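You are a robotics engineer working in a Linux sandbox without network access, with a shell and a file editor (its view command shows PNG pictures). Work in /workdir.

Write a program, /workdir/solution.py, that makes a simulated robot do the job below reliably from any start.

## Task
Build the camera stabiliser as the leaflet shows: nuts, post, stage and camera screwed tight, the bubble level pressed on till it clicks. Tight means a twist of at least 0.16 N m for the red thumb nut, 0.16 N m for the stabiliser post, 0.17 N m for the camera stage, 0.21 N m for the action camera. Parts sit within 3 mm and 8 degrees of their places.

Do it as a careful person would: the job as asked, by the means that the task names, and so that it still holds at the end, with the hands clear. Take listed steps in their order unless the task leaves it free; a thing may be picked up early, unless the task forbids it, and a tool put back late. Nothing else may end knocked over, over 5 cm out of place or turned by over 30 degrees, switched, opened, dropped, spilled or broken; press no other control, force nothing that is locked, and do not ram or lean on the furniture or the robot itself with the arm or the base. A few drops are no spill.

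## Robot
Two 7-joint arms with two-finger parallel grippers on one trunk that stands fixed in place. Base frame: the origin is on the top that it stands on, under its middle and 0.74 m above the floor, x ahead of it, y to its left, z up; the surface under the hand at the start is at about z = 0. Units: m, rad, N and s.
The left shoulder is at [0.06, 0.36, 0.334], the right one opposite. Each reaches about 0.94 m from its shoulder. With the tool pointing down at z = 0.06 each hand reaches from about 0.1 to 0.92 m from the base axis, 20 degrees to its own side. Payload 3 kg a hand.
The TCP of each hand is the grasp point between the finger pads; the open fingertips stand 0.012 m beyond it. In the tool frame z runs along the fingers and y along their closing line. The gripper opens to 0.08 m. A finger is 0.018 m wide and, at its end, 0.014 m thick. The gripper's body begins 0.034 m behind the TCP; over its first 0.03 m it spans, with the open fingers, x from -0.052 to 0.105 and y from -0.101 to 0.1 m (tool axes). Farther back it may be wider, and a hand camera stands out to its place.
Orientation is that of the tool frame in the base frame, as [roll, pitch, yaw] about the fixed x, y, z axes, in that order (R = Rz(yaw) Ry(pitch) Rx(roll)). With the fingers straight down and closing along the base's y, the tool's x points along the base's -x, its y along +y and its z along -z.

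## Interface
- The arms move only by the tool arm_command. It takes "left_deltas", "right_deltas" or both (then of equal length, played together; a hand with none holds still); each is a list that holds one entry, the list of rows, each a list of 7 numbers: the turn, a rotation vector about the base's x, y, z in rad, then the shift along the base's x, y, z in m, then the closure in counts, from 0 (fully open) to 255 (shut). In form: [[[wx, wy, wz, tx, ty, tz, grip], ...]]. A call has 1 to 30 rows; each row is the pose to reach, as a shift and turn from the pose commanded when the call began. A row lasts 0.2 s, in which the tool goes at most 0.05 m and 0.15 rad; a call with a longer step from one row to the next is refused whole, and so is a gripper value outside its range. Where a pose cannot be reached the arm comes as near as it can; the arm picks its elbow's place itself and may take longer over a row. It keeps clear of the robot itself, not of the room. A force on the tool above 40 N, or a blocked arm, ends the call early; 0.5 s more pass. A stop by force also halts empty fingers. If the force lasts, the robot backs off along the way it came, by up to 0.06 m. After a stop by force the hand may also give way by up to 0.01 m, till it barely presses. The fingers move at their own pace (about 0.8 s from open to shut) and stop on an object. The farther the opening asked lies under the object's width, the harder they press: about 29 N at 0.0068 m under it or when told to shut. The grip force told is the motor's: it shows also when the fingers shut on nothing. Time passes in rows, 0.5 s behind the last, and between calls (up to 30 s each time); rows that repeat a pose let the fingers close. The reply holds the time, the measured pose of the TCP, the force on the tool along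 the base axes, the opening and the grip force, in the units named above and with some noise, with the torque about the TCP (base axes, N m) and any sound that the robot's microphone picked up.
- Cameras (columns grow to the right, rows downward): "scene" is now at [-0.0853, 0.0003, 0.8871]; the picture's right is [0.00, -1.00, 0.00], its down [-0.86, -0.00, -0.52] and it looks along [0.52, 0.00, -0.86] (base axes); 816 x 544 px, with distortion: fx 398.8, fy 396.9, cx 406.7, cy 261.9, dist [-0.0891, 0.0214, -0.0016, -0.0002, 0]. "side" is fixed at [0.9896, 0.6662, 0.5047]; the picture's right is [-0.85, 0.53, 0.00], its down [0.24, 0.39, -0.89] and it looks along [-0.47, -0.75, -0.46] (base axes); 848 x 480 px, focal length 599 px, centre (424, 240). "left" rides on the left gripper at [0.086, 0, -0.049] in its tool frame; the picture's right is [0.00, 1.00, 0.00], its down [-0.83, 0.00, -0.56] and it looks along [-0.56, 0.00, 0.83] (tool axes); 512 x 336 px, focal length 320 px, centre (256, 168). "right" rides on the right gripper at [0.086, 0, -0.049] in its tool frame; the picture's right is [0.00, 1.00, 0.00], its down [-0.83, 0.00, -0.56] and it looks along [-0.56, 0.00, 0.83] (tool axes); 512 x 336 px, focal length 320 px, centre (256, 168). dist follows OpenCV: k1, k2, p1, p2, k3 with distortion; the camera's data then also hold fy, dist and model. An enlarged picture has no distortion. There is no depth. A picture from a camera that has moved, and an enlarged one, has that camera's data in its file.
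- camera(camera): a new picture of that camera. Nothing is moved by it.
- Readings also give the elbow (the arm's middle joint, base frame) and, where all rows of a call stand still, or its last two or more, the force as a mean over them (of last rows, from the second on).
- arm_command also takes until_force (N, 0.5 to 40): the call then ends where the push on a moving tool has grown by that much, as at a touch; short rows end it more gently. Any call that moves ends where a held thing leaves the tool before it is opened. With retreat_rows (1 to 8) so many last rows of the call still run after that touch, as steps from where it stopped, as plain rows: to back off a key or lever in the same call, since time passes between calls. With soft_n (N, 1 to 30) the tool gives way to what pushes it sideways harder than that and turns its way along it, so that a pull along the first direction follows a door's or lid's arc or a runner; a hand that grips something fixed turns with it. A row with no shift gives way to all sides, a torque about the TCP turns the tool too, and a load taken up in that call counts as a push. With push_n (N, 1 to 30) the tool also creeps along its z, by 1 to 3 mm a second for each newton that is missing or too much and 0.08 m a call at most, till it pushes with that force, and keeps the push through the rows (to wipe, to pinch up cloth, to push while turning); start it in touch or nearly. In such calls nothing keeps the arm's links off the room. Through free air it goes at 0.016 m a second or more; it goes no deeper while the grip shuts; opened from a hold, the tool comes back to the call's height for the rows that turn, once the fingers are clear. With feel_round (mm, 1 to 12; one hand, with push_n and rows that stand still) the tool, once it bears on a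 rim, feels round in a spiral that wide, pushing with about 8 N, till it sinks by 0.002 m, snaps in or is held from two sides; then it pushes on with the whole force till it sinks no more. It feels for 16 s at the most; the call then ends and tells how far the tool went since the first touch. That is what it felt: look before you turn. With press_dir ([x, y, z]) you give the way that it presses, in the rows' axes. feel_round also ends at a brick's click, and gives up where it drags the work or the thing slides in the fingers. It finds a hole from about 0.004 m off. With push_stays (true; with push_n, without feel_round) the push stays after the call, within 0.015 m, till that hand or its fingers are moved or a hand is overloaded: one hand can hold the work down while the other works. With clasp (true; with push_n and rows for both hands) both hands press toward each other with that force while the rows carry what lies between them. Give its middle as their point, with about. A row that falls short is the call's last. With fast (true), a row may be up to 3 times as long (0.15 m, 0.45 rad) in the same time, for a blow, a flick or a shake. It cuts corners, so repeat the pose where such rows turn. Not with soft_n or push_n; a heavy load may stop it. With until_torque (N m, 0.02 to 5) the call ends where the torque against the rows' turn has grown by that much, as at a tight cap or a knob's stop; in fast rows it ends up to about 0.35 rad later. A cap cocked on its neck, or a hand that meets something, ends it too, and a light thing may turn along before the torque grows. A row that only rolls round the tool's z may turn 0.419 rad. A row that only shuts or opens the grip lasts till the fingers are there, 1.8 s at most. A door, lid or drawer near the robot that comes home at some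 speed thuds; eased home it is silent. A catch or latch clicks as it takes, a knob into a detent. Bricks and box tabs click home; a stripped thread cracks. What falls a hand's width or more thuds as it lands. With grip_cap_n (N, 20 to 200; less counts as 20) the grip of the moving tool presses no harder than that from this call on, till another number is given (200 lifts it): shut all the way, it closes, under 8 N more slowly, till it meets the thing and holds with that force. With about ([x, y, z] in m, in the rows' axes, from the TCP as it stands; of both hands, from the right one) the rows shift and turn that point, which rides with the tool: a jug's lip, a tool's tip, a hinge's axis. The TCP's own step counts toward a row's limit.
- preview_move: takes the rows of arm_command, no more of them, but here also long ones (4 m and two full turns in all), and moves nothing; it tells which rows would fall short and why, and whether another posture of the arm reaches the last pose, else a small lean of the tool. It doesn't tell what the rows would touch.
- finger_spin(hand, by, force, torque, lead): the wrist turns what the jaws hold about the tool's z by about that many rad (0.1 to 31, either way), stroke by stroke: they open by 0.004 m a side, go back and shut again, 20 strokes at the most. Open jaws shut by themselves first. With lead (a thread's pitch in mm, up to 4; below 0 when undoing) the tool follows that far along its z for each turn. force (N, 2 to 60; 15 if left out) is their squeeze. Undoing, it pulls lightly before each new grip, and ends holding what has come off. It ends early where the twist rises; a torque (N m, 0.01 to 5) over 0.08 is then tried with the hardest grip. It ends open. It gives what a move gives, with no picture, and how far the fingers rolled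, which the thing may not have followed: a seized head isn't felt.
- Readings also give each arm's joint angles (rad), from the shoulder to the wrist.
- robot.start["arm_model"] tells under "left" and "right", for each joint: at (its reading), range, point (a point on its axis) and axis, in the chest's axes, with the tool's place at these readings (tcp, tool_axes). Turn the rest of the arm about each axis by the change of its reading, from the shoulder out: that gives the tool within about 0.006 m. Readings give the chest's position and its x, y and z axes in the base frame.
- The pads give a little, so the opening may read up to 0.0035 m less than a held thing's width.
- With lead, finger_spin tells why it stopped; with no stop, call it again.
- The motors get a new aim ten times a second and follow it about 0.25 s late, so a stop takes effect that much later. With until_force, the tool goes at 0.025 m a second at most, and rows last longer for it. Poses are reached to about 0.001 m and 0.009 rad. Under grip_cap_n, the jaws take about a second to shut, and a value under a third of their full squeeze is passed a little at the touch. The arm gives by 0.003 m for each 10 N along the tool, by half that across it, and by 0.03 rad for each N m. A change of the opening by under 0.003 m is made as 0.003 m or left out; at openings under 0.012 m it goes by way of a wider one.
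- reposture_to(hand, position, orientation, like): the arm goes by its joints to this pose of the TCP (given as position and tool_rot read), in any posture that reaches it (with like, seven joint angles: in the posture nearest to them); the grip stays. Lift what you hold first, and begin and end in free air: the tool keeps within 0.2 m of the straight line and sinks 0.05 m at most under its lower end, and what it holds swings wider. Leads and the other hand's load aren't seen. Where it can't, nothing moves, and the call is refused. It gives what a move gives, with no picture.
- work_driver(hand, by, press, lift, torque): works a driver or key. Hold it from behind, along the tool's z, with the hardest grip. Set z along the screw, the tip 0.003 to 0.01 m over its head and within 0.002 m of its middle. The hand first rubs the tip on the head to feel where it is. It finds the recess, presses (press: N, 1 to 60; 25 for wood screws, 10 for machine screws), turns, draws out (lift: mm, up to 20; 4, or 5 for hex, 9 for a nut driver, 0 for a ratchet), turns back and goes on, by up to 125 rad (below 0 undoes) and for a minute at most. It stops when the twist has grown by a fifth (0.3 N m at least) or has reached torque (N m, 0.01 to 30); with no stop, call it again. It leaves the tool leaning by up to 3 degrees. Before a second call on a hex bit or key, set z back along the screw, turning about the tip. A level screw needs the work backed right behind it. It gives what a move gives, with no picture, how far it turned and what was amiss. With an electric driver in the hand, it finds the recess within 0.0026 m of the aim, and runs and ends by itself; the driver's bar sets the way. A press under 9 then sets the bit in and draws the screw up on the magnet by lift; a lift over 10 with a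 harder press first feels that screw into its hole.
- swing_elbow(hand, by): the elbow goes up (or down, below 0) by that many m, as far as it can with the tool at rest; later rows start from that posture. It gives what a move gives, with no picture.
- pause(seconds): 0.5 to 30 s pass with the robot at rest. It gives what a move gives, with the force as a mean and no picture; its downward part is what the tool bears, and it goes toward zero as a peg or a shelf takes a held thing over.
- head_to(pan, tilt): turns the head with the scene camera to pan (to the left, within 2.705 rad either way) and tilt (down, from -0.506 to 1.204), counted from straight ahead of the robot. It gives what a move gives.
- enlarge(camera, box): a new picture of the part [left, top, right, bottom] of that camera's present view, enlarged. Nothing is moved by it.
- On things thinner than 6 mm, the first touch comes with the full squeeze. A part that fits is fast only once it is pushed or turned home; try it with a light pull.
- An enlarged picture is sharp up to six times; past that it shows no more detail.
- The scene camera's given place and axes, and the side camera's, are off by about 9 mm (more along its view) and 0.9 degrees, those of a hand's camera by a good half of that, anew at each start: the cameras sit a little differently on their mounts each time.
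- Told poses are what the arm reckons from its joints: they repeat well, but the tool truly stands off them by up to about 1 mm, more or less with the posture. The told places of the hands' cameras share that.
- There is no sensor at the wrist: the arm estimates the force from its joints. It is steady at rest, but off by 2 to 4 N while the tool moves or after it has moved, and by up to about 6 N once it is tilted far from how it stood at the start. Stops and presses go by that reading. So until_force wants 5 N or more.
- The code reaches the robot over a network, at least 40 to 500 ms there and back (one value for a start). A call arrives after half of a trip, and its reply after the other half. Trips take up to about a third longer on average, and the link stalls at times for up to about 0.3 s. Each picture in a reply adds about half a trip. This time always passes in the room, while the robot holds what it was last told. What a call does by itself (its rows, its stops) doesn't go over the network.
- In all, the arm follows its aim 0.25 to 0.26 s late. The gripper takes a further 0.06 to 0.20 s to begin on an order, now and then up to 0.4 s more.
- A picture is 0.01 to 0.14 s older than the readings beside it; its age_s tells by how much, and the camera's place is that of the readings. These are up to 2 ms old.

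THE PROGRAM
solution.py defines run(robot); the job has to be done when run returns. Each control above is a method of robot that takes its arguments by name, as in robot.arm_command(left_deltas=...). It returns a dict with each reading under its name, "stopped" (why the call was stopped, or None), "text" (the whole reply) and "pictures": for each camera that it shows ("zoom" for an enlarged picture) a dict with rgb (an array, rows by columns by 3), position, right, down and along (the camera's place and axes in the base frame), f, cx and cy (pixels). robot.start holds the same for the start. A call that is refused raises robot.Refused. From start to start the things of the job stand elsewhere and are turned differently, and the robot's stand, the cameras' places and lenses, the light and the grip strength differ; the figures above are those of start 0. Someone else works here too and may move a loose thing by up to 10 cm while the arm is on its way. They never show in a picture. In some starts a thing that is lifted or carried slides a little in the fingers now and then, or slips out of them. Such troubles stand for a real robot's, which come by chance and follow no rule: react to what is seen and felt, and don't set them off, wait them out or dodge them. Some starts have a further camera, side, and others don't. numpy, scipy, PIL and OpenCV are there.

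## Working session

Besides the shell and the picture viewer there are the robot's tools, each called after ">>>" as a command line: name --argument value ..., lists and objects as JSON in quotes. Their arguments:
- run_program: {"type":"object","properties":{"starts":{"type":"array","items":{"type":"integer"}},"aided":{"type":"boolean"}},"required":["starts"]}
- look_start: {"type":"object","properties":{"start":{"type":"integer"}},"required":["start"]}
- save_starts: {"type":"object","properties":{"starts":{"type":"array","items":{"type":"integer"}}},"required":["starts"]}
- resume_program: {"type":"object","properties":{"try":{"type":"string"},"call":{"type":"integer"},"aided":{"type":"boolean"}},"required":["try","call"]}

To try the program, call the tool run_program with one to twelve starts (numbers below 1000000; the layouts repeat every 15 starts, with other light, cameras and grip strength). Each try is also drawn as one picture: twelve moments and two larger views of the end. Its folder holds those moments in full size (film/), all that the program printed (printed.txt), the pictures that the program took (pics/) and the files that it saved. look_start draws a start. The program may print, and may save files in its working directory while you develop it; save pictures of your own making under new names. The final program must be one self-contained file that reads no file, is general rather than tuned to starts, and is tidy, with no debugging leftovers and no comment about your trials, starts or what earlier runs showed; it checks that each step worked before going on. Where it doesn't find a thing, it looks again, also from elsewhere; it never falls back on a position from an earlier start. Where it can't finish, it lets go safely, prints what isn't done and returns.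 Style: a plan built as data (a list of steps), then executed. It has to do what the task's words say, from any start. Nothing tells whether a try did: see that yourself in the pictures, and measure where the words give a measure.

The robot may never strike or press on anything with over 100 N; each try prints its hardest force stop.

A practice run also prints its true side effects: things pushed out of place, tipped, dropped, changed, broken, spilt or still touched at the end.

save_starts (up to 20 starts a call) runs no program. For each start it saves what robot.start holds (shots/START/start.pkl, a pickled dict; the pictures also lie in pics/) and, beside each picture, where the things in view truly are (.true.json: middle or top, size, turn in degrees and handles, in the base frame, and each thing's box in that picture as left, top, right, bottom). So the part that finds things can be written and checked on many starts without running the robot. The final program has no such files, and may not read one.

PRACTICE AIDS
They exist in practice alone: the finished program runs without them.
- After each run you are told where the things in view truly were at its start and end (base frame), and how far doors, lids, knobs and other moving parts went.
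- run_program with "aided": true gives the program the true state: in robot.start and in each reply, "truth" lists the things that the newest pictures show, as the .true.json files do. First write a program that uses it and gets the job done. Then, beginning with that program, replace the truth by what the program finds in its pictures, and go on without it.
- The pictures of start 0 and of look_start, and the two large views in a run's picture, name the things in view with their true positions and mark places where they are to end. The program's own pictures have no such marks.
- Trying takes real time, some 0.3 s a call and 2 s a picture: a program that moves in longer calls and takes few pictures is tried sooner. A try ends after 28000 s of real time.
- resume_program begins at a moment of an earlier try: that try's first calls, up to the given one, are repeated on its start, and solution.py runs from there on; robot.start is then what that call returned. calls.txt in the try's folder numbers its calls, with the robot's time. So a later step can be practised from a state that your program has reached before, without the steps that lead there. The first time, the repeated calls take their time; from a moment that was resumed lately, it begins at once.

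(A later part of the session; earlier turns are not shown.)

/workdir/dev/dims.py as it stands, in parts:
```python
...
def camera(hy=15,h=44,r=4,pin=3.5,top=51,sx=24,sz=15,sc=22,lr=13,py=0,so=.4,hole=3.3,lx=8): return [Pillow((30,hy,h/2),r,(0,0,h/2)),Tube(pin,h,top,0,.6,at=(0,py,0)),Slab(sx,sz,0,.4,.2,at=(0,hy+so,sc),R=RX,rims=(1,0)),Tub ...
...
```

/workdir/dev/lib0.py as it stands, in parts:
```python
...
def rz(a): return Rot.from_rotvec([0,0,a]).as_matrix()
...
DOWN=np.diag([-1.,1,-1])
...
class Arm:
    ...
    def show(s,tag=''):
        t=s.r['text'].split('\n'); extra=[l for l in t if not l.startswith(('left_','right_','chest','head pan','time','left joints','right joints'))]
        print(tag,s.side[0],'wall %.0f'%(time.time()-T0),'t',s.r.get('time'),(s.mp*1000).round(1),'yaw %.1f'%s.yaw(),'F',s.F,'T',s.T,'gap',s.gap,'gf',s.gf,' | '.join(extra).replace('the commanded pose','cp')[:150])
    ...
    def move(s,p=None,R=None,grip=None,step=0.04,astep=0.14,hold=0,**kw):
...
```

View /workdir/tmp/m.png

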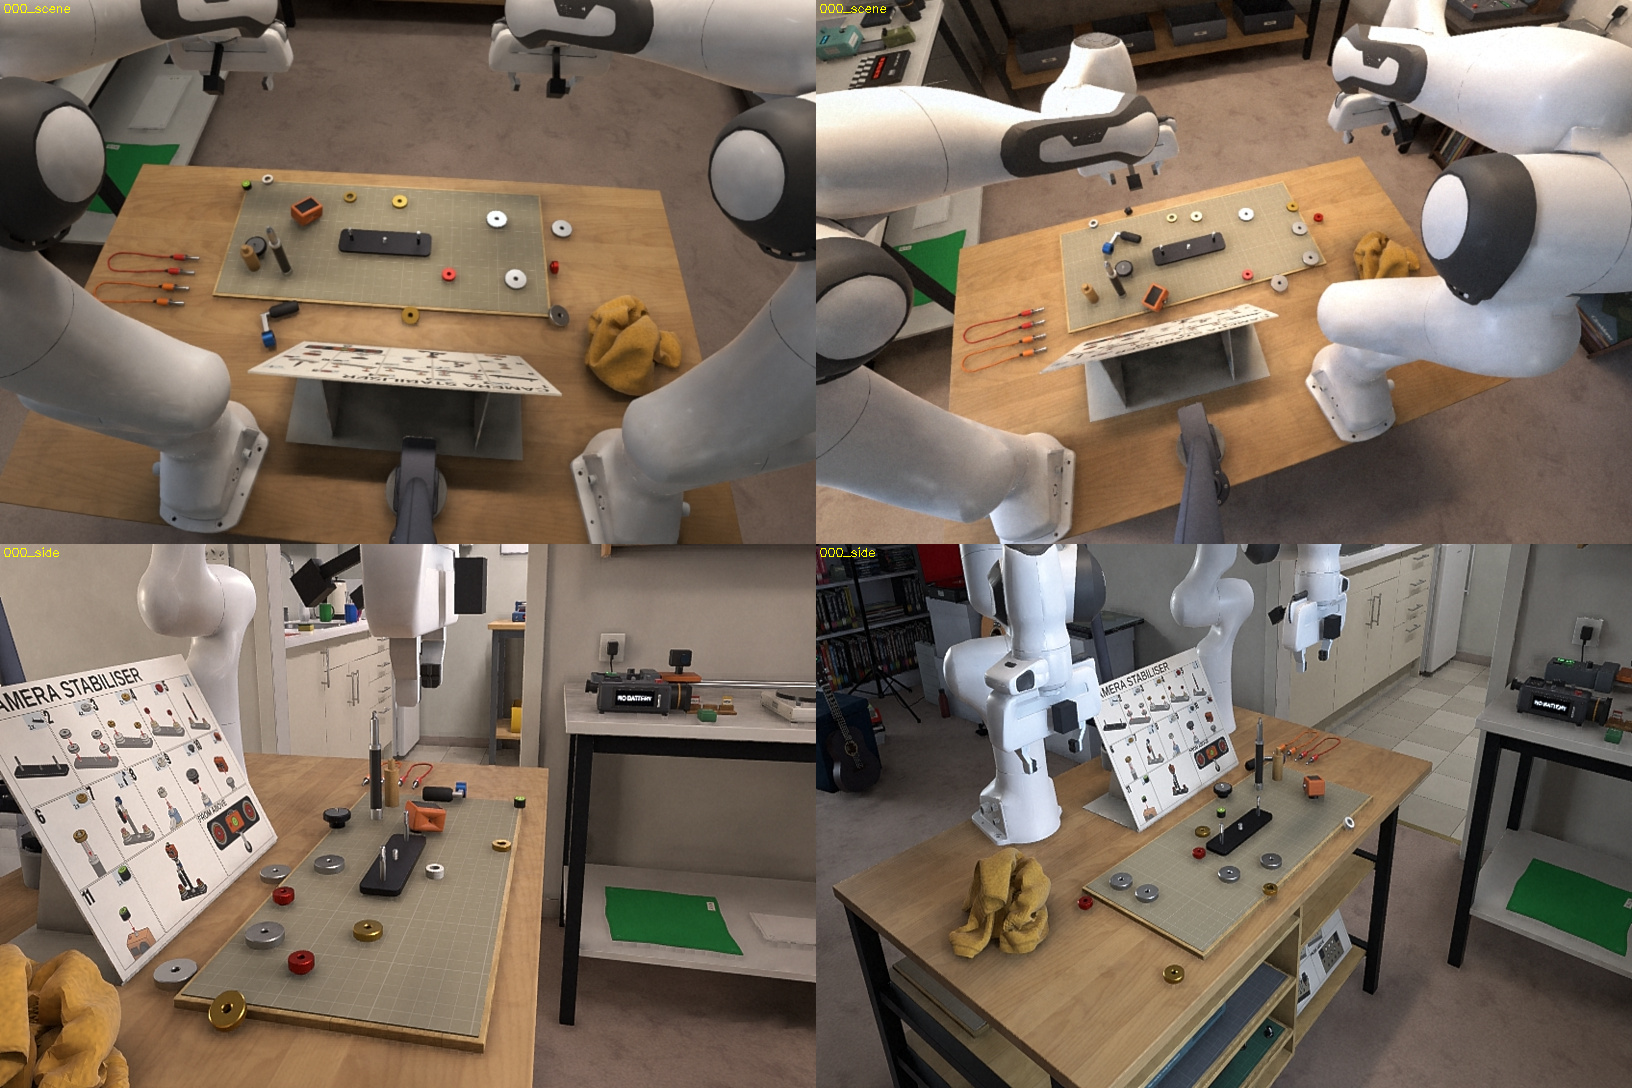

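```bash
cd /workdir; grep -h -o "stopped in row[^']*" runs/00[78]_start10/printed.txt runs/009_start10/printed.txt | sort | uniq -c | sort -rn | head; head -c 1500 runs/007_start10/calls.txt; cat > dev/d1.py <<'E'
def run(robot):
    L=Arm(robot,'left'); B=Arm(robot,'right'); log=[]
    for A,sg in ((B,-1),(L,1)):
        A.move([0.36,sg*0.62,0.36],rz(sg*0.6)@DOWN); A.show('park'); print(A.q)
    r=robot.head_to(pan=0.0,tilt=1.0); print(r['text'][-300:], r['pictures'].keys())
    r=robot.camera(camera='scene'); pic=r['pictures']['scene']; log.append(('full',pic,r.get('truth')))
    print({k:v for k,v in pic.items() if k!='rgb'})
    def uv(P):
        v=np.array(P)-pic['position']; z=v@pic['along']; return np.array([pic['cx']+pic['f']*(v@pic['right'])/z,pic['cy']+pic['f']*(v@pic['down'])/z]),z
    def zoom(tag,P,w):
        c,z=uv(P); h=pic['f']*w/z/2; box=[c[0]-h,c[1]-h/1.5,c[0]+h,c[1]+h/1.5]
        box=[int(round(b)) for b in np.clip(box,0,[816,544,816,544])]
        r=robot.enlarge(camera='scene',box=box); p=r['pictures']['zoom']; log.append((tag,p,r.get('truth'))); print(tag,box,p['f'],p['rgb'].shape)
    zoom('wide',[0.42,0,0],1.3)
    for y in (-0.25,0.25): zoom('half',[0.47,y,0],0.72)
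    for x in (0.36,0.6):
        for y in (-0.42,-0.14,0.14,0.42): zoom('tile',[x,y,0],0.42)
    pickle.dump(({k:v for k,v in robot.start.items() if k!='pictures'},log),open('log.pkl','wb'))
E
cat dev/lib0.py dev/d1.py > solution.py
```

```text
      4 stopped in row 3 (right hand): the force on the tool changed by as much as was asked; the commanded pose now lies on the row
      3 stopped in row 3 (right hand): it sank and bears again, or is held from two sides; the commanded pose is now the measured one [
      3 stopped in row 3 (right hand): it sank and bears again, or is held from two sides; the commanded pose is now the measured one
      2 stopped in row 4 (right hand): the force on the tool changed by as much as was asked; the commanded pose now lies on the row
      2 stopped in row 13 (right hand): the force on the tool changed by as much as was asked; the commanded pose now lies on the row
      2 stopped in row 1 (right hand): the force on the tool changed by as much as was asked; the commanded pose now lies on the row
      1 stopped in row 4 (left hand): the force on the tool changed by as much as was asked; cp now lies on the row
      1 stopped in row 3 (left hand): the torque grew by the amount asked; cp is now the measured one
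      1 stopped in row 12 (left hand): the force on the tool changed by as much as was asked; cp now lies on the row
1 2.1 s arm_command
2 3.2 s arm_command
3 5.2 s arm_command
4 7.2 s arm_command
5 9.0 s arm_command
6 10.9 s arm_command
7 12.3 s arm_command
8 12.6 s camera
9 14.2 s arm_command
10 15.4 s arm_command
11 19.0 s arm_command
12 20.4 s arm_command
13 21.8 s arm_command
14 22.9 s arm_command
15 24.5 s arm_command
16 25.7 s arm_command
17 27.5 s arm_command
18 29.1 s arm_command
19 30.5 s arm_command
20 30.9 s camera
21 32.6 s arm_command
22 33.8 s arm_command
23 35.3 s arm_command
24 41.9 s arm_command
25 43.3 s arm_command
26 44.7 s arm_command
27 45.9 s arm_command
28 46.9 s arm_command
29 49.9 s arm_command
30 51.1 s arm_command
31 53.1 s arm_command
32 55.3 s arm_command
33 56.9 s arm_command
34 57.2 s camera
35 60.4 s arm_command
36 61.6 s arm_command
37 63.1 s arm_command
38 68.8 s arm_command
39 69.8 s arm_command
40 72.4 s arm_command
41 73.6 s arm_command
42 74.6 s arm_command
43 76.7 s arm_command
44 78.0 s arm_command
45 79.9 s arm_command
46 81.7 s arm_command
47 83.1 s arm_command
48 83.4 s camera
49 85.6 s arm_command
50 86.8 s arm_command
51 88.3 s arm_command
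52 88.6 s enlarge
53 95.0 s arm_command
54 158.2 s finger_spin
55 158.5 s camera
56 220.3 s finger_spin
57 220.7 s camera
58 268.1 s finger_spin
59 268.4 s camera
60 296.4 s finger_spin
61 296.7 s camera
```

>>> run_program --starts '[15,16,17,18,19,20,21,22,23,24,25,26]' --aided true

```text
start 15: the program ran to its end; ended at 11 s after 15 calls; force stops 0; side effects: none; picture: runs/013_start15/film.png
truly, at the start (base frame, m): large counterweight middle [0.311, -0.319, 0.005], turned -131.0 degrees; large counterweight middle [0.411, -0.161, 0.017], turned -104.0 degrees; small counterweight middle [0.495, -0.149, 0.017], turned 82.0 degrees; large counterweight middle [0.621, -0.231, 0.017], turned -150.0 degrees; large counterweight middle [0.571, -0.392, 0.005], turned 117.0 degrees; small counterweight middle [0.426, -0.358, 0.013], turned 2.0 degrees; bearing ring middle [0.671, -0.051, 0.012], turned -159.0 degrees; gimbal handle middle [0.395, 0.27, 0.052], turned -147.0 degrees; top collar middle [0.641, 0.302, 0.018], turned -47.0 degrees; red thumb nut middle [0.374, -0.051, 0.019], turned -92.0 degrees; red thumb nut middle [0.331, -0.241, 0.013], turned 81.0 degrees; stabiliser post middle [0.41, 0.2, 0.095], turned 90.0 degrees; camera stage middle [0.484, 0.296, 0.026], turned 102.0 degrees; action camera middle [0.551, 0.274, 0.032], turned 89.0 degrees; bubble level middle [0.655, 0.109, 0.019], turned -105.0 degrees; stabiliser foot middle [0.495, 0.0, 0.039], turned 90.0 degrees
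truly, at the end (base frame, m): large counterweight middle [0.311, -0.319, 0.005], turned -131.0 degrees; large counterweight middle [0.411, -0.161, 0.017], turned -104.0 degrees; small counterweight middle [0.495, -0.149, 0.017], turned 82.0 degrees; large counterweight middle [0.621, -0.231, 0.017], turned -150.0 degrees; large counterweight middle [0.571, -0.392, 0.005], turned 117.0 degrees; small counterweight middle [0.426, -0.358, 0.013], turned 2.0 degrees; bearing ring middle [0.671, -0.051, 0.012], turned -159.0 degrees; gimbal handle middle [0.395, 0.27, 0.052], turned -147.0 degrees; top collar middle [0.641, 0.302, 0.018], turned -47.0 degrees; red thumb nut middle [0.374, -0.051, 0.019], turned -92.0 degrees; red thumb nut middle [0.331, -0.241, 0.013], turned 81.0 degrees; stabiliser post middle [0.41, 0.2, 0.095], turned 90.0 degrees; camera stage middle [0.484, 0.296, 0.026], turned 102.0 degrees; action camera middle [0.551, 0.274, 0.032], turned 89.0 degrees; bubble level middle [0.655, 0.109, 0.019], turned -105.0 degrees; tour t-shirt middle [0.286, -0.486, 0.035], its own corners (two of the hem, then the upper outer ends) [[0.262, -0.426, 0.001], [0.309, -0.477, 0.001], [0.275, -0.592, 0.001], [0.247, -0.511, 0.001]], the middle of its top edge [0.264, -0.502, 0.077], 17% lying open
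park r wall 2 t 3.0 [ 359.7 -620.4  359.6] yaw -34.4 F [ 1.4 -1.2  1.2] T [ 0.08  0.14 -0.21] gap 0.08 gf 0.0 
[-0.361 -0.513 -0.318  2.485 -0.168  1.15   0.03 ]
park l wall 5 t 7.4 [360.5 619.  360.1] yaw 34.4 F [-1.  -0.1  0. ] T [-0.04 -0.08  0.08] gap 0.08 gf 0.0 
[-0.201 -0.543 -0.454  2.478 -0.25   1.173  0.103]
 -0.03, -0.21]
right_finger_gap: 0.08
right_grip_force: 0.1
right_joint angles: [-0.361, -0.513, -0.318, 2.487, -0.169, 1.15, 0.03]
right_elbow: [-0.0299, -0.3529, 0.648]
chest position: [0.0002, 0.0, 0.334]
chest axes: [[1.0, 0.0, 0.0], [0.0, 1.0, 0.0], [0.0, 0.0, 1.0]]
head pan, tilt: [0.0, 1.002] dict_keys([])
{'position': array([-0.0835, -0.    ,  0.8889]), 'right': array([-0.0006, -1.    ,  0.    ]), 'down': array([-0.842 ,  0.0005, -0.5395]), 'along': array([ 0.5395, -0.0003, -0.842 ]), 'f': 417.2, 'cx': 406.7, 'cy': 261.9, 'fy': 415.3, 'dist': array([-0.0891,  0.0214, -0.0016, -0.0002,  0.    ]), 'model': 'radial', 'age_s': 0.053}
wide [141, 107, 672, 462] 602.0 (542, 816, 3)
half [363, 172, 650, 363] 1137.5 (542, 816, 3)
half [163, 172, 450, 363] 1138.7 (542, 816, 3)
tile [495, 248, 673, 366] 1800.3 (542, 816, 3)
tile [377, 248, 554, 366] 1875.5 (542, 816, 3)
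tile [259, 248, 436, 366] 1875.5 (542, 816, 3)
tile [140, 248, 318, 366] 1802.1 (542, 816, 3)
tile [485, 174, 642, 278] 2072.4 (542, 816, 3)
tile [380, 174, 537, 278] 2138.6 (542, 816, 3)
tile [276, 174, 433, 278] 2140.4 (542, 816, 3)
tile [171, 174, 328, 278] 2074.8 (542, 816, 3)

start 16: the program ran to its end; ended at 10 s after 15 calls; force stops 0; side effects: none; picture: runs/013_start16/film.png
truly, at the start (base frame, m): large counterweight middle [0.63, -0.295, 0.017], turned 69.0 degrees; large counterweight middle [0.332, -0.467, 0.011], turned 168.0 degrees; small counterweight middle [0.376, -0.366, 0.017], turned -1.0 degrees; large counterweight middle [0.582, -0.505, 0.005], turned 66.0 degrees; large counterweight middle [0.585, -0.395, 0.017], turned 144.0 degrees; small counterweight middle [0.298, -0.373, 0.005], turned 19.0 degrees; bearing ring middle [0.648, 0.237, 0.016], turned 28.0 degrees; gimbal handle middle [0.48, 0.174, 0.026], turned -58.0 degrees; top collar middle [0.618, 0.138, 0.018], turned -149.0 degrees; red thumb nut middle [0.613, -0.186, 0.019], turned -155.0 degrees; red thumb nut middle [0.486, -0.459, 0.012], turned -59.0 degrees; stabiliser post middle [0.41, 0.1, 0.095], turned 90.0 degrees; camera stage middle [0.498, 0.107, 0.026], turned 151.0 degrees; action camera middle [0.347, 0.131, 0.032], turned -121.0 degrees; bubble level middle [0.607, -0.068, 0.019], turned -95.0 degrees; stabiliser foot middle [0.495, -0.1, 0.039], turned 90.0 degrees
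truly, at the end (base frame, m): large counterweight middle [0.63, -0.295, 0.017], turned 69.0 degrees; large counterweight middle [0.332, -0.467, 0.011], turned 168.0 degrees; small counterweight middle [0.376, -0.366, 0.017], turned -1.0 degrees; large counterweight middle [0.582, -0.505, 0.005], turned 66.0 degrees; large counterweight middle [0.585, -0.395, 0.017], turned 144.0 degrees; small counterweight middle [0.298, -0.373, 0.005], turned 19.0 degrees; bearing ring middle [0.648, 0.237, 0.016], turned 28.0 degrees; gimbal handle middle [0.48, 0.174, 0.026], turned -58.0 degrees; top collar middle [0.618, 0.138, 0.018], turned -149.0 degrees; red thumb nut middle [0.613, -0.186, 0.019], turned -155.0 degrees; red thumb nut middle [0.486, -0.459, 0.012], turned -59.0 degrees; stabiliser post middle [0.41, 0.1, 0.095], turned 90.0 degrees; camera stage middle [0.498, 0.107, 0.026], turned 151.0 degrees; action camera middle [0.347, 0.131, 0.032], turned -121.0 degrees; bubble level middle [0.607, -0.068, 0.019], turned -95.0 degrees; tour t-shirt middle [0.286, -0.586, 0.035], its own corners (two of the hem, then the upper outer ends) [[0.262, -0.526, 0.001], [0.309, -0.577, 0.001], [0.275, -0.692, 0.001], [0.247, -0.611, 0.001]], the middle of its top edge [0.264, -0.602, 0.077], 17% lying open
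park r wall 3 t 3.2 [ 360.8 -619.4  360.2] yaw -34.3 F [-0.2 -0.5 -0.1] T [ 0.15 -0.17 -0.17] gap 0.0799 gf 0.1 
[-0.386 -0.51  -0.291  2.485 -0.155  1.148  0.019]
park l wall 6 t 6.8 [359.4 620.4 360.6] yaw 34.4 F [-1.   0.4 -0.5] T [-0.12  0.05  0.01] gap 0.0799 gf 0.1 
[-0.244 -0.536 -0.421  2.48  -0.227  1.166  0.079]
01]
right_finger_gap: 0.0799
right_grip_force: 0.1
right_joint angles: [-0.386, -0.51, -0.291, 2.485, -0.155, 1.148, 0.019]
right_elbow: [-0.0279, -0.3498, 0.6481]
chest position: [0.0001, 0.0001, 0.3341]
chest axes: [[1.0, 0.0, 0.0], [0.0, 1.0, 0.0], [0.0, 0.0, 1.0]]
head pan, tilt: [-0.002, 0.998] dict_keys([])
{'position': array([-0.0833, -0.0002,  0.8891]), 'right': array([-0.0025, -1.    ,  0.    ]), 'down': array([-0.8407,  0.0021, -0.5414]), 'along': array([ 0.5414, -0.0013, -0.8407]), 'f': 447.3, 'cx': 406.7, 'cy': 261.9, 'fy': 445.2, 'dist': array([-0.0891,  0.0214, -0.0016, -0.0002,  0.    ]), 'model': 'radial', 'age_s': 0.053}
wide [121, 97, 691, 477] 602.8 (542, 816, 3)
half [359, 166, 667, 371] 1136.7 (542, 816, 3)
half [145, 166, 453, 372] 1131.2 (542, 816, 3)
tile [501, 247, 691, 374] 1809.1 (542, 816, 3)
tile [374, 248, 565, 374] 1880.9 (542, 816, 3)
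tile [248, 248, 438, 375] 1866.8 (542, 816, 3)
tile [121, 248, 311, 375] 1809.9 (542, 816, 3)
tile [490, 168, 658, 280] 2077.2 (542, 816, 3)
tile [378, 168, 546, 281] 2110.8 (542, 816, 3)
tile [266, 169, 434, 281] 2129.8 (542, 816, 3)
tile [154, 169, 322, 281] 2078.3 (542, 816, 3)

start 17: the program ran to its end; ended at 11 s after 15 calls; force stops 0; side effects: none; picture: runs/013_start17/film.png
truly, at the start (base frame, m): large counterweight middle [0.59, -0.055, 0.017], turned -90.0 degrees; large counterweight middle [0.472, -0.225, 0.017], turned 42.0 degrees; small counterweight middle [0.303, -0.273, 0.005], turned 148.0 degrees; large counterweight middle [0.402, -0.356, 0.015], turned -125.0 degrees; large counterweight middle [0.567, -0.416, 0.005], turned -33.0 degrees; small counterweight middle [0.611, -0.164, 0.017], turned -88.0 degrees; bearing ring middle [0.521, 0.341, 0.016], turned -10.0 degrees; gimbal handle middle [0.293, 0.26, 0.014], turned 146.0 degrees; top collar middle [0.62, 0.031, 0.018], turned 68.0 degrees; red thumb nut middle [0.632, -0.372, 0.007], turned -25.0 degrees; red thumb nut middle [0.452, -0.132, 0.019], turned -91.0 degrees; stabiliser post middle [0.41, 0.2, 0.095], turned 90.0 degrees; camera stage middle [0.382, 0.078, 0.026], turned 119.0 degrees; action camera middle [0.56, 0.176, 0.032], turned -178.0 degrees; bubble level middle [0.402, 0.012, 0.019], turned 0.0 degrees; stabiliser foot middle [0.495, 0.0, 0.039], turned 90.0 degrees
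truly, at the end (base frame, m): large counterweight middle [0.59, -0.055, 0.017], turned -90.0 degrees; large counterweight middle [0.472, -0.225, 0.017], turned 42.0 degrees; small counterweight middle [0.303, -0.273, 0.005], turned 148.0 degrees; large counterweight middle [0.402, -0.356, 0.015], turned -125.0 degrees; large counterweight middle [0.567, -0.416, 0.005], turned -33.0 degrees; small counterweight middle [0.611, -0.164, 0.017], turned -88.0 degrees; bearing ring middle [0.521, 0.341, 0.016], turned -10.0 degrees; gimbal handle middle [0.293, 0.26, 0.014], turned 146.0 degrees; top collar middle [0.62, 0.031, 0.018], turned 68.0 degrees; red thumb nut middle [0.632, -0.372, 0.007], turned -25.0 degrees; red thumb nut middle [0.452, -0.132, 0.019], turned -91.0 degrees; stabiliser post middle [0.41, 0.2, 0.095], turned 90.0 degrees; camera stage middle [0.382, 0.078, 0.026], turned 119.0 degrees; action camera middle [0.56, 0.176, 0.032], turned -178.0 degrees; bubble level middle [0.402, 0.012, 0.019], turned 0.0 degrees; tour t-shirt middle [0.286, -0.486, 0.035], its own corners (two of the hem, then the upper outer ends) [[0.262, -0.426, 0.001], [0.309, -0.477, 0.001], [0.275, -0.592, 0.001], [0.247, -0.511, 0.001]], the middle of its top edge [0.264, -0.502, 0.077], 17% lying open
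park r wall 2 t 3.2 [ 360.6 -619.2  359.9] yaw -34.3 F [-0.1  0.5  0.4] T [-0.12  0.   -0.04] gap 0.08 gf 0.1 
[-0.396 -0.504 -0.283  2.482 -0.148  1.155  0.016]
park l wall 5 t 7.0 [360.9 619.  360.2] yaw 34.4 F [ 0.7 -0.6 -1.7] T [ 0.16 -0.19 -0.06] gap 0.08 gf 0.1 
[-0.269 -0.531 -0.394  2.484 -0.215  1.159  0.073]
1, -0.07]
right_finger_gap: 0.08
right_grip_force: 0.1
right_joint angles: [-0.396, -0.504, -0.283, 2.482, -0.148, 1.155, 0.016]
right_elbow: [-0.0261, -0.349, 0.649]
chest position: [0.0001, -0.0001, 0.334]
chest axes: [[1.0, 0.0, 0.0], [0.0, 1.0, 0.0], [0.0, 0.0, 1.0]]
head pan, tilt: [0.0, 0.998] dict_keys([])
{'position': array([-0.0833,  0.    ,  0.8891]), 'right': array([ 0.0007, -1.    ,  0.    ]), 'down': array([-0.8406, -0.0006, -0.5416]), 'along': array([ 0.5416,  0.0004, -0.8406]), 'f': 454.6, 'cx': 406.7, 'cy': 261.9, 'fy': 452.4, 'dist': array([-0.0891,  0.0214, -0.0016, -0.0002,  0.    ]), 'model': 'radial', 'age_s': 0.037}
wide [117, 95, 697, 481] 603.0 (542, 816, 3)
half [359, 165, 672, 373] 1138.3 (542, 816, 3)
half [142, 165, 455, 373] 1139.2 (542, 816, 3)
tile [504, 248, 697, 377] 1808.3 (542, 816, 3)
tile [375, 248, 568, 377] 1867.3 (542, 816, 3)
tile [246, 248, 439, 376] 1883.0 (542, 816, 3)
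tile [117, 247, 310, 376] 1811.6 (542, 816, 3)
tile [492, 167, 663, 281] 2074.7 (542, 816, 3)
tile [378, 167, 549, 281] 2126.1 (542, 816, 3)
tile [265, 167, 435, 281] 2127.7 (542, 816, 3)
tile [151, 167, 321, 281] 2088.0 (542, 816, 3)

start 18: the program ran to its end; ended at 11 s after 15 calls; force stops 0; side effects: none; picture: runs/013_start18/film.png
truly, at the start (base frame, m): large counterweight middle [0.641, -0.276, 0.017], turned 5.0 degrees; large counterweight middle [0.315, -0.053, 0.005], turned 48.0 degrees; small counterweight middle [0.526, -0.389, 0.005], turned -36.0 degrees; large counterweight middle [0.42, -0.099, 0.017], turned -99.0 degrees; large counterweight middle [0.45, -0.397, 0.005], turned -14.0 degrees; small counterweight middle [0.36, -0.126, 0.017], turned -91.0 degrees; bearing ring middle [0.64, 0.161, 0.016], turned 86.0 degrees; gimbal handle middle [0.285, 0.246, 0.014], turned -170.0 degrees; top collar middle [0.435, 0.311, 0.018], turned 153.0 degrees; red thumb nut middle [0.351, -0.32, 0.019], turned -131.0 degrees; red thumb nut middle [0.635, -0.13, 0.019], turned -20.0 degrees; stabiliser post middle [0.41, 0.2, 0.095], turned 90.0 degrees; camera stage middle [0.39, 0.111, 0.026], turned 117.0 degrees; action camera middle [0.511, 0.246, 0.032], turned 102.0 degrees; bubble level middle [0.57, 0.021, 0.019], turned -153.0 degrees; stabiliser foot middle [0.495, 0.0, 0.039], turned 90.0 degrees
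truly, at the end (base frame, m): large counterweight middle [0.641, -0.276, 0.017], turned 5.0 degrees; large counterweight middle [0.315, -0.053, 0.005], turned 48.0 degrees; small counterweight middle [0.526, -0.389, 0.005], turned -36.0 degrees; large counterweight middle [0.42, -0.099, 0.017], turned -99.0 degrees; large counterweight middle [0.45, -0.397, 0.005], turned -14.0 degrees; small counterweight middle [0.36, -0.126, 0.017], turned -91.0 degrees; bearing ring middle [0.64, 0.161, 0.016], turned 86.0 degrees; gimbal handle middle [0.285, 0.246, 0.014], turned -170.0 degrees; top collar middle [0.435, 0.311, 0.018], turned 153.0 degrees; red thumb nut middle [0.351, -0.32, 0.019], turned -131.0 degrees; red thumb nut middle [0.635, -0.13, 0.019], turned -20.0 degrees; stabiliser post middle [0.41, 0.2, 0.095], turned 90.0 degrees; camera stage middle [0.39, 0.111, 0.026], turned 117.0 degrees; action camera middle [0.511, 0.246, 0.032], turned 102.0 degrees; bubble level middle [0.57, 0.021, 0.019], turned -153.0 degrees; tour t-shirt middle [0.286, -0.486, 0.035], its own corners (two of the hem, then the upper outer ends) [[0.262, -0.426, 0.001], [0.309, -0.477, 0.001], [0.276, -0.592, 0.001], [0.247, -0.51, 0.001]], the middle of its top edge [0.265, -0.502, 0.077], 17% lying open
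park r wall 4 t 2.8 [ 359.4 -620.   360.4] yaw -34.5 F [ 0.7 -0.8  0.3] T [ 0.17  0.3  -0.02] gap 0.0799 gf 0.1 
[-0.351 -0.515 -0.325  2.484 -0.173  1.157  0.035]
park l wall 7 t 7.1 [360.8 619.2 360.2] yaw 34.2 F [-1.3 -0.6 -0.9] T [ 0.03 -0.15  0.01] gap 0.0799 gf 0.0 
[-0.152 -0.555 -0.497  2.477 -0.274  1.178  0.119]
, -0.12]
right_finger_gap: 0.0799
right_grip_force: 0.0
right_joint angles: [-0.351, -0.515, -0.325, 2.484, -0.173, 1.155, 0.035]
right_elbow: [-0.0309, -0.3551, 0.648]
chest position: [-0.0001, -0.0, 0.334]
chest axes: [[1.0, 0.0, 0.0], [0.0, 1.0, 0.0], [0.0, 0.0, 1.0]]
head pan, tilt: [0.0, 0.998] dict_keys([])
{'position': array([-0.0834,  0.    ,  0.8891]), 'right': array([ 0.0008, -1.    ,  0.    ]), 'down': array([-0.8409, -0.0007, -0.5411]), 'along': array([ 0.5411,  0.0004, -0.8409]), 'f': 467.6, 'cx': 406.7, 'cy': 261.9, 'fy': 465.4, 'dist': array([-0.0891,  0.0214, -0.0016, -0.0002,  0.    ]), 'model': 'radial', 'age_s': 0.021}
wide [109, 90, 705, 487] 603.1 (542, 816, 3)
half [358, 162, 679, 376] 1138.5 (542, 816, 3)
half [135, 162, 456, 376] 1139.0 (542, 816, 3)
tile [506, 247, 705, 380] 1804.4 (542, 816, 3)
tile [374, 247, 573, 379] 1877.6 (542, 816, 3)
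tile [241, 247, 440, 379] 1877.6 (542, 816, 3)
tile [109, 247, 307, 379] 1816.2 (542, 816, 3)
tile [495, 164, 671, 281] 2072.4 (542, 816, 3)
tile [378, 164, 553, 281] 2131.2 (542, 816, 3)
tile [260, 164, 436, 281] 2131.2 (542, 816, 3)
tile [143, 164, 319, 281] 2074.4 (542, 816, 3)

start 19: the program ran to its end; ended at 8 s after 15 calls; force stops 0; side effects: none; picture: runs/013_start19/film.png
truly, at the start (base frame, m): large counterweight middle [0.464, -0.23, 0.017], turned -125.0 degrees; large counterweight middle [0.291, -0.277, 0.005], turned -38.0 degrees; small counterweight middle [0.575, -0.354, 0.014], turned -171.0 degrees; large counterweight middle [0.338, -0.108, 0.014], turned 137.0 degrees; large counterweight middle [0.645, -0.184, 0.017], turned 28.0 degrees; small counterweight middle [0.47, -0.314, 0.017], turned 48.0 degrees; bearing ring middle [0.378, 0.324, 0.016], turned -86.0 degrees; gimbal handle middle [0.307, 0.241, 0.015], turned 24.0 degrees; top collar middle [0.335, 0.046, 0.012], turned 131.0 degrees; red thumb nut middle [0.336, -0.356, 0.01], turned -21.0 degrees; red thumb nut middle [0.645, -0.364, 0.007], turned 118.0 degrees; stabiliser post middle [0.41, 0.2, 0.095], turned 90.0 degrees; camera stage middle [0.409, 0.098, 0.026], turned -137.0 degrees; action camera middle [0.532, 0.161, 0.032], turned 36.0 degrees; bubble level middle [0.636, 0.015, 0.019], turned 111.0 degrees; stabiliser foot middle [0.495, 0.0, 0.039], turned 90.0 degrees
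truly, at the end (base frame, m): large counterweight middle [0.464, -0.23, 0.017], turned -125.0 degrees; large counterweight middle [0.291, -0.277, 0.005], turned -38.0 degrees; small counterweight middle [0.575, -0.354, 0.014], turned -171.0 degrees; large counterweight middle [0.338, -0.108, 0.014], turned 137.0 degrees; large counterweight middle [0.645, -0.184, 0.017], turned 28.0 degrees; small counterweight middle [0.47, -0.314, 0.017], turned 48.0 degrees; bearing ring middle [0.378, 0.324, 0.016], turned -86.0 degrees; gimbal handle middle [0.307, 0.241, 0.015], turned 24.0 degrees; top collar middle [0.335, 0.046, 0.012], turned 131.0 degrees; red thumb nut middle [0.336, -0.356, 0.01], turned -21.0 degrees; red thumb nut middle [0.645, -0.364, 0.007], turned 118.0 degrees; stabiliser post middle [0.41, 0.2, 0.095], turned 90.0 degrees; camera stage middle [0.409, 0.098, 0.026], turned -137.0 degrees; action camera middle [0.532, 0.161, 0.032], turned 36.0 degrees; bubble level middle [0.636, 0.015, 0.019], turned 111.0 degrees; tour t-shirt middle [0.286, -0.486, 0.035], its own corners (two of the hem, then the upper outer ends) [[0.262, -0.426, 0.001], [0.309, -0.477, 0.001], [0.275, -0.592, 0.001], [0.247, -0.511, 0.001]], the middle of its top edge [0.264, -0.502, 0.077], 17% lying open
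park r wall 2 t 2.3 [ 359.6 -619.8  360.2] yaw -34.5 F [ 0.5 -0.3 -1.1] T [ 0.22  0.11 -0.09] gap 0.08 gf 0.0 
[-0.408 -0.506 -0.274  2.484 -0.147  1.154  0.014]
park l wall 4 t 5.6 [360.  620.3 359.6] yaw 34.3 F [ 1.2  1.1 -0.1] T [-0.1   0.08  0.09] gap 0.08 gf 0.1 
[-0.613 -0.485 -0.093  2.484 -0.045  1.145 -0.077]
, 0.07, -0.24]
right_finger_gap: 0.08
right_grip_force: 0.0
right_joint angles: [-0.408, -0.506, -0.272, 2.484, -0.147, 1.154, 0.014]
right_elbow: [-0.0251, -0.347, 0.6491]
chest position: [0.0, 0.0, 0.3341]
chest axes: [[1.0, 0.0, 0.0], [0.0, 1.0, 0.0], [0.0, 0.0, 1.0]]
head pan, tilt: [0.0, 1.002] dict_keys([])
{'position': array([-0.0835, -0.    ,  0.8889]), 'right': array([-0.0001, -1.    ,  0.    ]), 'down': array([-0.8423,  0.0001, -0.5391]), 'along': array([ 0.5391,  0.    , -0.8423]), 'f': 356.9, 'cx': 406.7, 'cy': 261.9, 'fy': 355.3, 'dist': array([-0.0891,  0.0214, -0.0016, -0.0002,  0.    ]), 'model': 'radial', 'age_s': 0.082}
wide [179, 130, 634, 433] 603.5 (542, 816, 3)
half [369, 185, 615, 348] 1140.7 (542, 816, 3)
half [199, 185, 444, 348] 1141.9 (542, 816, 3)
tile [483, 249, 634, 351] 1809.9 (542, 816, 3)
tile [381, 249, 533, 351] 1855.4 (542, 816, 3)
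tile [280, 249, 432, 351] 1855.4 (542, 816, 3)
tile [179, 250, 331, 351] 1805.4 (542, 816, 3)
tile [474, 186, 608, 276] 2075.2 (542, 816, 3)
tile [384, 186, 518, 276] 2115.6 (542, 816, 3)
tile [295, 186, 429, 276] 2115.6 (542, 816, 3)
tile [205, 186, 340, 276] 2064.1 (542, 816, 3)

start 20: the program ran to its end; ended at 16 s after 15 calls; force stops 0; side effects: none; picture: runs/013_start20/film.png
truly, at the start (base frame, m): large counterweight middle [0.574, -0.135, 0.017], turned 63.0 degrees; large counterweight middle [0.378, -0.227, 0.017], turned -5.0 degrees; small counterweight middle [0.419, -0.105, 0.017], turned 56.0 degrees; large counterweight middle [0.624, -0.225, 0.017], turned -132.0 degrees; large counterweight middle [0.349, -0.072, 0.017], turned 141.0 degrees; small counterweight middle [0.391, -0.167, 0.017], turned 96.0 degrees; bearing ring middle [0.545, 0.301, 0.016], turned -135.0 degrees; gimbal handle middle [0.296, 0.151, 0.014], turned 161.0 degrees; top collar middle [0.576, 0.033, 0.018], turned 37.0 degrees; red thumb nut middle [0.567, -0.3, 0.019], turned 173.0 degrees; red thumb nut middle [0.519, -0.37, 0.007], turned -117.0 degrees; stabiliser post middle [0.41, 0.2, 0.095], turned 90.0 degrees; camera stage middle [0.466, 0.201, 0.026], turned 66.0 degrees; action camera middle [0.336, 0.288, 0.029], turned 6.0 degrees; bubble level middle [0.625, 0.365, 0.011], turned -6.0 degrees; stabiliser foot middle [0.495, 0.0, 0.039], turned 90.0 degrees
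truly, at the end (base frame, m): large counterweight middle [0.574, -0.135, 0.017], turned 63.0 degrees; large counterweight middle [0.378, -0.227, 0.017], turned -5.0 degrees; small counterweight middle [0.419, -0.105, 0.017], turned 56.0 degrees; large counterweight middle [0.624, -0.225, 0.017], turned -132.0 degrees; large counterweight middle [0.349, -0.072, 0.017], turned 141.0 degrees; small counterweight middle [0.391, -0.167, 0.017], turned 96.0 degrees; bearing ring middle [0.545, 0.301, 0.016], turned -135.0 degrees; gimbal handle middle [0.296, 0.151, 0.014], turned 161.0 degrees; top collar middle [0.576, 0.033, 0.018], turned 37.0 degrees; red thumb nut middle [0.567, -0.3, 0.019], turned 173.0 degrees; red thumb nut middle [0.519, -0.37, 0.007], turned -117.0 degrees; stabiliser post middle [0.41, 0.2, 0.095], turned 90.0 degrees; camera stage middle [0.466, 0.201, 0.026], turned 66.0 degrees; action camera middle [0.336, 0.288, 0.029], turned 6.0 degrees; bubble level middle [0.625, 0.365, 0.011], turned -6.0 degrees; tour t-shirt middle [0.286, -0.486, 0.035], its own corners (two of the hem, then the upper outer ends) [[0.262, -0.426, 0.001], [0.309, -0.477, 0.001], [0.275, -0.592, 0.001], [0.247, -0.511, 0.001]], the middle of its top edge [0.264, -0.502, 0.077], 17% lying open
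park r wall 2 t 2.9 [ 359.9 -620.4  360.1] yaw -34.3 F [ 1.  -0.3 -0.4] T [-0.18  0.25 -0.04] gap 0.08 gf 0.1 
[-0.354 -0.515 -0.323  2.485 -0.169  1.15   0.03 ]
park l wall 5 t 7.0 [360.7 618.8 359.5] yaw 34.3 F [ 0.6 -1.6 -1.6] T [ 0.07  0.21 -0.16] gap 0.08 gf 0.0 
[-0.314 -0.522 -0.354  2.487 -0.19   1.152  0.051]
15, -0.01]
right_finger_gap: 0.08
right_grip_force: 0.0
right_joint angles: [-0.354, -0.515, -0.323, 2.485, -0.171, 1.15, 0.03]
right_elbow: [-0.0311, -0.3541, 0.6481]
chest position: [0.0, 0.0002, 0.3339]
chest axes: [[1.0, 0.0, 0.0], [0.0, 1.0, 0.0], [0.0, 0.0, 1.0]]
head pan, tilt: [0.002, 1.002] dict_keys([])
{'position': array([-0.0835,  0.0001,  0.889 ]), 'right': array([ 0.0009, -1.    ,  0.    ]), 'down': array([-0.842 , -0.0008, -0.5395]), 'along': array([ 0.5395,  0.0005, -0.842 ]), 'f': 396.0, 'cx': 406.7, 'cy': 261.9, 'fy': 394.1, 'dist': array([-0.0891,  0.0214, -0.0016, -0.0002,  0.    ]), 'model': 'radial', 'age_s': 0.048}
wide [155, 115, 659, 452] 601.8 (542, 816, 3)
half [365, 176, 638, 358] 1132.8 (542, 816, 3)
half [176, 176, 449, 358] 1134.0 (542, 816, 3)
tile [491, 248, 660, 361] 1799.3 (542, 816, 3)
tile [379, 248, 547, 361] 1858.1 (542, 816, 3)
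tile [267, 248, 435, 361] 1858.1 (542, 816, 3)
tile [154, 248, 323, 360] 1803.0 (542, 816, 3)
tile [481, 178, 630, 278] 2071.2 (542, 816, 3)
tile [382, 178, 531, 278] 2111.3 (542, 816, 3)
tile [283, 178, 432, 277] 2134.9 (542, 816, 3)
tile [184, 178, 333, 277] 2076.3 (542, 816, 3)

start 21: the program ran to its end; ended at 11 s after 15 calls; force stops 0; side effects: none; picture: runs/013_start21/film.png
truly, at the start (base frame, m): large counterweight middle [0.637, -0.244, 0.017], turned 132.0 degrees; large counterweight middle [0.456, -0.245, 0.017], turned 112.0 degrees; small counterweight middle [0.62, -0.162, 0.017], turned -105.0 degrees; large counterweight middle [0.39, -0.517, 0.005], turned -178.0 degrees; large counterweight middle [0.361, -0.23, 0.017], turned -129.0 degrees; small counterweight middle [0.598, -0.5, 0.005], turned -10.0 degrees; bearing ring middle [0.352, -0.064, 0.016], turned 173.0 degrees; gimbal handle middle [0.549, 0.085, 0.026], turned -3.0 degrees; top collar middle [0.628, -0.063, 0.018], turned -65.0 degrees; red thumb nut middle [0.555, -0.194, 0.019], turned 68.0 degrees; red thumb nut middle [0.463, -0.325, 0.019], turned -152.0 degrees; stabiliser post middle [0.41, 0.1, 0.095], turned 90.0 degrees; camera stage middle [0.483, 0.057, 0.026], turned 125.0 degrees; action camera middle [0.325, 0.174, 0.025], turned 0.0 degrees; bubble level middle [0.654, -0.012, 0.019], turned 23.0 degrees; stabiliser foot middle [0.495, -0.1, 0.039], turned 90.0 degrees
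truly, at the end (base frame, m): large counterweight middle [0.637, -0.244, 0.017], turned 132.0 degrees; large counterweight middle [0.456, -0.245, 0.017], turned 112.0 degrees; small counterweight middle [0.62, -0.162, 0.017], turned -105.0 degrees; large counterweight middle [0.39, -0.517, 0.005], turned -178.0 degrees; large counterweight middle [0.361, -0.23, 0.017], turned -129.0 degrees; small counterweight middle [0.598, -0.5, 0.005], turned -10.0 degrees; bearing ring middle [0.352, -0.064, 0.016], turned 173.0 degrees; gimbal handle middle [0.549, 0.085, 0.026], turned -3.0 degrees; top collar middle [0.628, -0.063, 0.018], turned -65.0 degrees; red thumb nut middle [0.555, -0.194, 0.019], turned 68.0 degrees; red thumb nut middle [0.463, -0.325, 0.019], turned -152.0 degrees; stabiliser post middle [0.41, 0.1, 0.095], turned 90.0 degrees; camera stage middle [0.483, 0.057, 0.026], turned 125.0 degrees; action camera middle [0.325, 0.174, 0.025], turned 0.0 degrees; bubble level middle [0.654, -0.012, 0.019], turned 23.0 degrees; tour t-shirt middle [0.286, -0.586, 0.035], its own corners (two of the hem, then the upper outer ends) [[0.262, -0.526, 0.001], [0.309, -0.577, 0.001], [0.276, -0.692, 0.001], [0.247, -0.61, 0.001]], the middle of its top edge [0.265, -0.602, 0.077], 17% lying open
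park r wall 1 t 1.8 [ 359.4 -620.   360.4] yaw -34.2 F [ 1.2  0.4 -0.4] T [-0.07  0.13 -0.04] gap 0.0799 gf 0.0 
[-0.531 -0.496 -0.166  2.487 -0.086  1.143 -0.044]
park l wall 5 t 6.6 [360.7 619.1 360.2] yaw 34.2 F [-0.4  0.9  0.8] T [-0.04  0.05  0.13] gap 0.0799 gf 0.0 
[-0.01  -0.6   -0.614  2.47  -0.356  1.208  0.194]
, -0.02]
right_finger_gap: 0.0799
right_grip_force: 0.0
right_joint angles: [-0.529, -0.496, -0.166, 2.487, -0.087, 1.141, -0.044]
right_elbow: [-0.015, -0.332, 0.6509]
chest position: [-0.0001, 0.0, 0.3341]
chest axes: [[1.0, 0.0, 0.0], [0.0, 1.0, 0.0], [0.0, 0.0, 1.0]]
head pan, tilt: [0.0, 0.998] dict_keys([])
{'position': array([-0.0834,  0.    ,  0.8891]), 'right': array([-0.0002, -1.    ,  0.    ]), 'down': array([-0.8409,  0.0002, -0.5412]), 'along': array([ 0.5412, -0.0001, -0.8409]), 'f': 442.3, 'cx': 406.7, 'cy': 261.9, 'fy': 440.2, 'dist': array([-0.0891,  0.0214, -0.0016, -0.0002,  0.    ]), 'model': 'radial', 'age_s': 0.123}
wide [125, 99, 688, 475] 602.4 (542, 816, 3)
half [360, 167, 664, 370] 1135.2 (542, 816, 3)
half [149, 167, 453, 370] 1135.2 (542, 816, 3)
tile [501, 248, 689, 373] 1806.3 (542, 816, 3)
tile [375, 248, 563, 373] 1875.4 (542, 816, 3)
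tile [250, 248, 438, 373] 1876.7 (542, 816, 3)
tile [125, 248, 313, 373] 1808.8 (542, 816, 3)
tile [490, 169, 656, 280] 2078.1 (542, 816, 3)
tile [379, 169, 545, 280] 2125.0 (542, 816, 3)
tile [268, 169, 434, 280] 2125.0 (542, 816, 3)
tile [157, 170, 324, 280] 2068.2 (542, 816, 3)

start 22: the program ran to its end; ended at 14 s after 15 calls; force stops 0; side effects: none; picture: runs/013_start22/film.png
truly, at the start (base frame, m): large counterweight middle [0.569, -0.291, 0.005], turned 128.0 degrees; large counterweight middle [0.423, -0.179, 0.017], turned -175.0 degrees; small counterweight middle [0.612, 0.078, 0.017], turned -75.0 degrees; large counterweight middle [0.576, -0.143, 0.017], turned -29.0 degrees; large counterweight middle [0.347, -0.264, 0.012], turned 1.0 degrees; small counterweight middle [0.33, 0.033, 0.011], turned 152.0 degrees; bearing ring middle [0.619, 0.194, 0.016], turned 107.0 degrees; gimbal handle middle [0.292, 0.288, 0.014], turned -157.0 degrees; top collar middle [0.658, 0.399, 0.018], turned -30.0 degrees; red thumb nut middle [0.423, -0.04, 0.019], turned -132.0 degrees; red thumb nut middle [0.462, -0.263, 0.013], turned -178.0 degrees; stabiliser post middle [0.41, 0.3, 0.095], turned 90.0 degrees; camera stage middle [0.459, 0.377, 0.026], turned -66.0 degrees; action camera middle [0.559, 0.285, 0.032], turned 139.0 degrees; bubble level middle [0.637, 0.446, 0.019], turned -179.0 degrees; tour t-shirt middle [0.286, -0.386, 0.035], its own corners (two of the hem, then the upper outer ends) [[0.262, -0.326, 0.001], [0.309, -0.377, 0.001], [0.276, -0.492, 0.001], [0.247, -0.41, 0.001]], the middle of its top edge [0.265, -0.402, 0.077], 17% lying open
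truly, at the end (base frame, m): large counterweight middle [0.569, -0.291, 0.005], turned 128.0 degrees; large counterweight middle [0.423, -0.179, 0.017], turned -175.0 degrees; small counterweight middle [0.612, 0.078, 0.017], turned -75.0 degrees; large counterweight middle [0.576, -0.143, 0.017], turned -29.0 degrees; large counterweight middle [0.347, -0.264, 0.012], turned 1.0 degrees; small counterweight middle [0.33, 0.033, 0.011], turned 152.0 degrees; bearing ring middle [0.619, 0.194, 0.016], turned 107.0 degrees; gimbal handle middle [0.292, 0.288, 0.014], turned -157.0 degrees; top collar middle [0.658, 0.399, 0.018], turned -30.0 degrees; red thumb nut middle [0.423, -0.04, 0.019], turned -132.0 degrees; red thumb nut middle [0.462, -0.263, 0.013], turned -178.0 degrees; stabiliser post middle [0.41, 0.3, 0.095], turned 90.0 degrees; camera stage middle [0.459, 0.377, 0.026], turned -66.0 degrees; action camera middle [0.559, 0.285, 0.032], turned 139.0 degrees; bubble level middle [0.637, 0.446, 0.019], turned -179.0 degrees; orange patch lead middle [0.339, 0.65, 0.003]
park r wall 2 t 3.7 [ 360.3 -619.5  359.9] yaw -34.0 F [-0.4 -0.9 -0.3] T [ 0.11  0.03 -0.07] gap 0.08 gf 0.1 
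[-0.791 -0.489  0.07   2.487  0.04   1.14  -0.152]
park l wall 4 t 6.5 [359.1 620.2 359.9] yaw 34.1 F [-0.9 -0.1  0.8] T [ 0.2  -0.07  0.12] gap 0.08 gf 0.0 
[-0.325 -0.522 -0.349  2.485 -0.188  1.155  0.042]
8, 0.06, -0.05]
right_finger_gap: 0.08
right_grip_force: 0.0
right_joint angles: [-0.791, -0.487, 0.07, 2.487, 0.04, 1.14, -0.152]
right_elbow: [0.011, -0.3019, 0.6521]
chest position: [-0.0001, 0.0, 0.3339]
chest axes: [[1.0, 0.0, 0.0], [0.0, 1.0, 0.0], [0.0, 0.0, 1.0]]
head pan, tilt: [0.0, 0.998] dict_keys([])
{'position': array([-0.0833,  0.0001,  0.8892]), 'right': array([ 0.0004, -1.    ,  0.    ]), 'down': array([-0.8406, -0.0003, -0.5416]), 'along': array([ 0.5416,  0.0002, -0.8406]), 'f': 456.2, 'cx': 406.7, 'cy': 261.9, 'fy': 454.1, 'dist': array([-0.0891,  0.0214, -0.0016, -0.0002,  0.    ]), 'model': 'radial', 'age_s': 0.053}
wide [116, 94, 698, 482] 602.0 (542, 816, 3)
half [359, 165, 673, 374] 1136.4 (542, 816, 3)
half [141, 164, 455, 374] 1132.1 (542, 816, 3)
tile [504, 248, 698, 377] 1805.0 (542, 816, 3)
tile [374, 248, 569, 377] 1873.8 (542, 816, 3)
tile [245, 248, 439, 377] 1875.1 (542, 816, 3)
tile [116, 248, 310, 377] 1808.2 (542, 816, 3)
tile [493, 167, 664, 281] 2080.9 (542, 816, 3)
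tile [378, 167, 550, 281] 2133.5 (542, 816, 3)
tile [264, 167, 435, 281] 2135.1 (542, 816, 3)
tile [150, 167, 321, 281] 2083.0 (542, 816, 3)

start 23: the program ran to its end; ended at 10 s after 15 calls; force stops 0; side effects: none; picture: runs/013_start23/film.png
truly, at the start (base frame, m): large counterweight middle [0.369, -0.409, 0.017], turned 173.0 degrees; large counterweight middle [0.325, -0.301, 0.011], turned 178.0 degrees; small counterweight middle [0.553, -0.433, 0.017], turned 110.0 degrees; large counterweight middle [0.471, -0.42, 0.017], turned 93.0 degrees; large counterweight middle [0.564, -0.29, 0.017], turned -155.0 degrees; small counterweight middle [0.6, -0.149, 0.017], turned 160.0 degrees; bearing ring middle [0.617, -0.079, 0.016], turned 113.0 degrees; gimbal handle middle [0.56, 0.074, 0.026], turned 146.0 degrees; top collar middle [0.663, 0.145, 0.018], turned 164.0 degrees; red thumb nut middle [0.498, -0.494, 0.007], turned -161.0 degrees; red thumb nut middle [0.368, -0.227, 0.019], turned -48.0 degrees; stabiliser post middle [0.41, 0.1, 0.095], turned 90.0 degrees; camera stage middle [0.478, 0.082, 0.026], turned -179.0 degrees; action camera middle [0.364, 0.015, 0.032], turned -44.0 degrees; bubble level middle [0.686, 0.04, 0.011], turned 113.0 degrees; stabiliser foot middle [0.495, -0.1, 0.039], turned 90.0 degrees
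truly, at the end (base frame, m): large counterweight middle [0.369, -0.409, 0.017], turned 173.0 degrees; large counterweight middle [0.325, -0.301, 0.011], turned 178.0 degrees; small counterweight middle [0.553, -0.433, 0.017], turned 110.0 degrees; large counterweight middle [0.471, -0.42, 0.017], turned 93.0 degrees; large counterweight middle [0.564, -0.29, 0.017], turned -155.0 degrees; small counterweight middle [0.6, -0.149, 0.017], turned 160.0 degrees; bearing ring middle [0.617, -0.079, 0.016], turned 113.0 degrees; gimbal handle middle [0.56, 0.074, 0.026], turned 146.0 degrees; top collar middle [0.663, 0.145, 0.018], turned 164.0 degrees; red thumb nut middle [0.498, -0.494, 0.007], turned -161.0 degrees; red thumb nut middle [0.368, -0.227, 0.019], turned -48.0 degrees; stabiliser post middle [0.41, 0.1, 0.095], turned 90.0 degrees; camera stage middle [0.478, 0.082, 0.026], turned -179.0 degrees; action camera middle [0.364, 0.015, 0.032], turned -44.0 degrees; bubble level middle [0.686, 0.04, 0.011], turned 113.0 degrees; tour t-shirt middle [0.286, -0.586, 0.035], its own corners (two of the hem, then the upper outer ends) [[0.262, -0.526, 0.001], [0.309, -0.577, 0.001], [0.276, -0.692, 0.001], [0.247, -0.61, 0.001]], the middle of its top edge [0.265, -0.602, 0.077], 17% lying open
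park r wall 1 t 1.6 [ 359.1 -620.4  359.7] yaw -34.4 F [0.5 2.  0.7] T [-0.03  0.16 -0.07] gap 0.08 gf 0.1 
[-0.602 -0.492 -0.103  2.491 -0.052  1.136 -0.07 ]
park l wall 4 t 5.6 [359.5 620.2 359.8] yaw 34.2 F [ 1.4 -0.8 -0.1] T [ 0.2  -0.02 -0.03] gap 0.08 gf 0.0 
[-0.091 -0.578 -0.552  2.478 -0.312  1.185  0.15 ]
, 0.15, -0.08]
right_finger_gap: 0.08
right_grip_force: 0.0
right_joint angles: [-0.6, -0.492, -0.101, 2.491, -0.054, 1.136, -0.07]
right_elbow: [-0.008, -0.3229, 0.651]
chest position: [0.0001, 0.0, 0.3342]
chest axes: [[1.0, 0.0, 0.0], [0.0, 1.0, 0.0], [0.0, 0.0, 1.0]]
head pan, tilt: [0.0, 0.998] dict_keys([])
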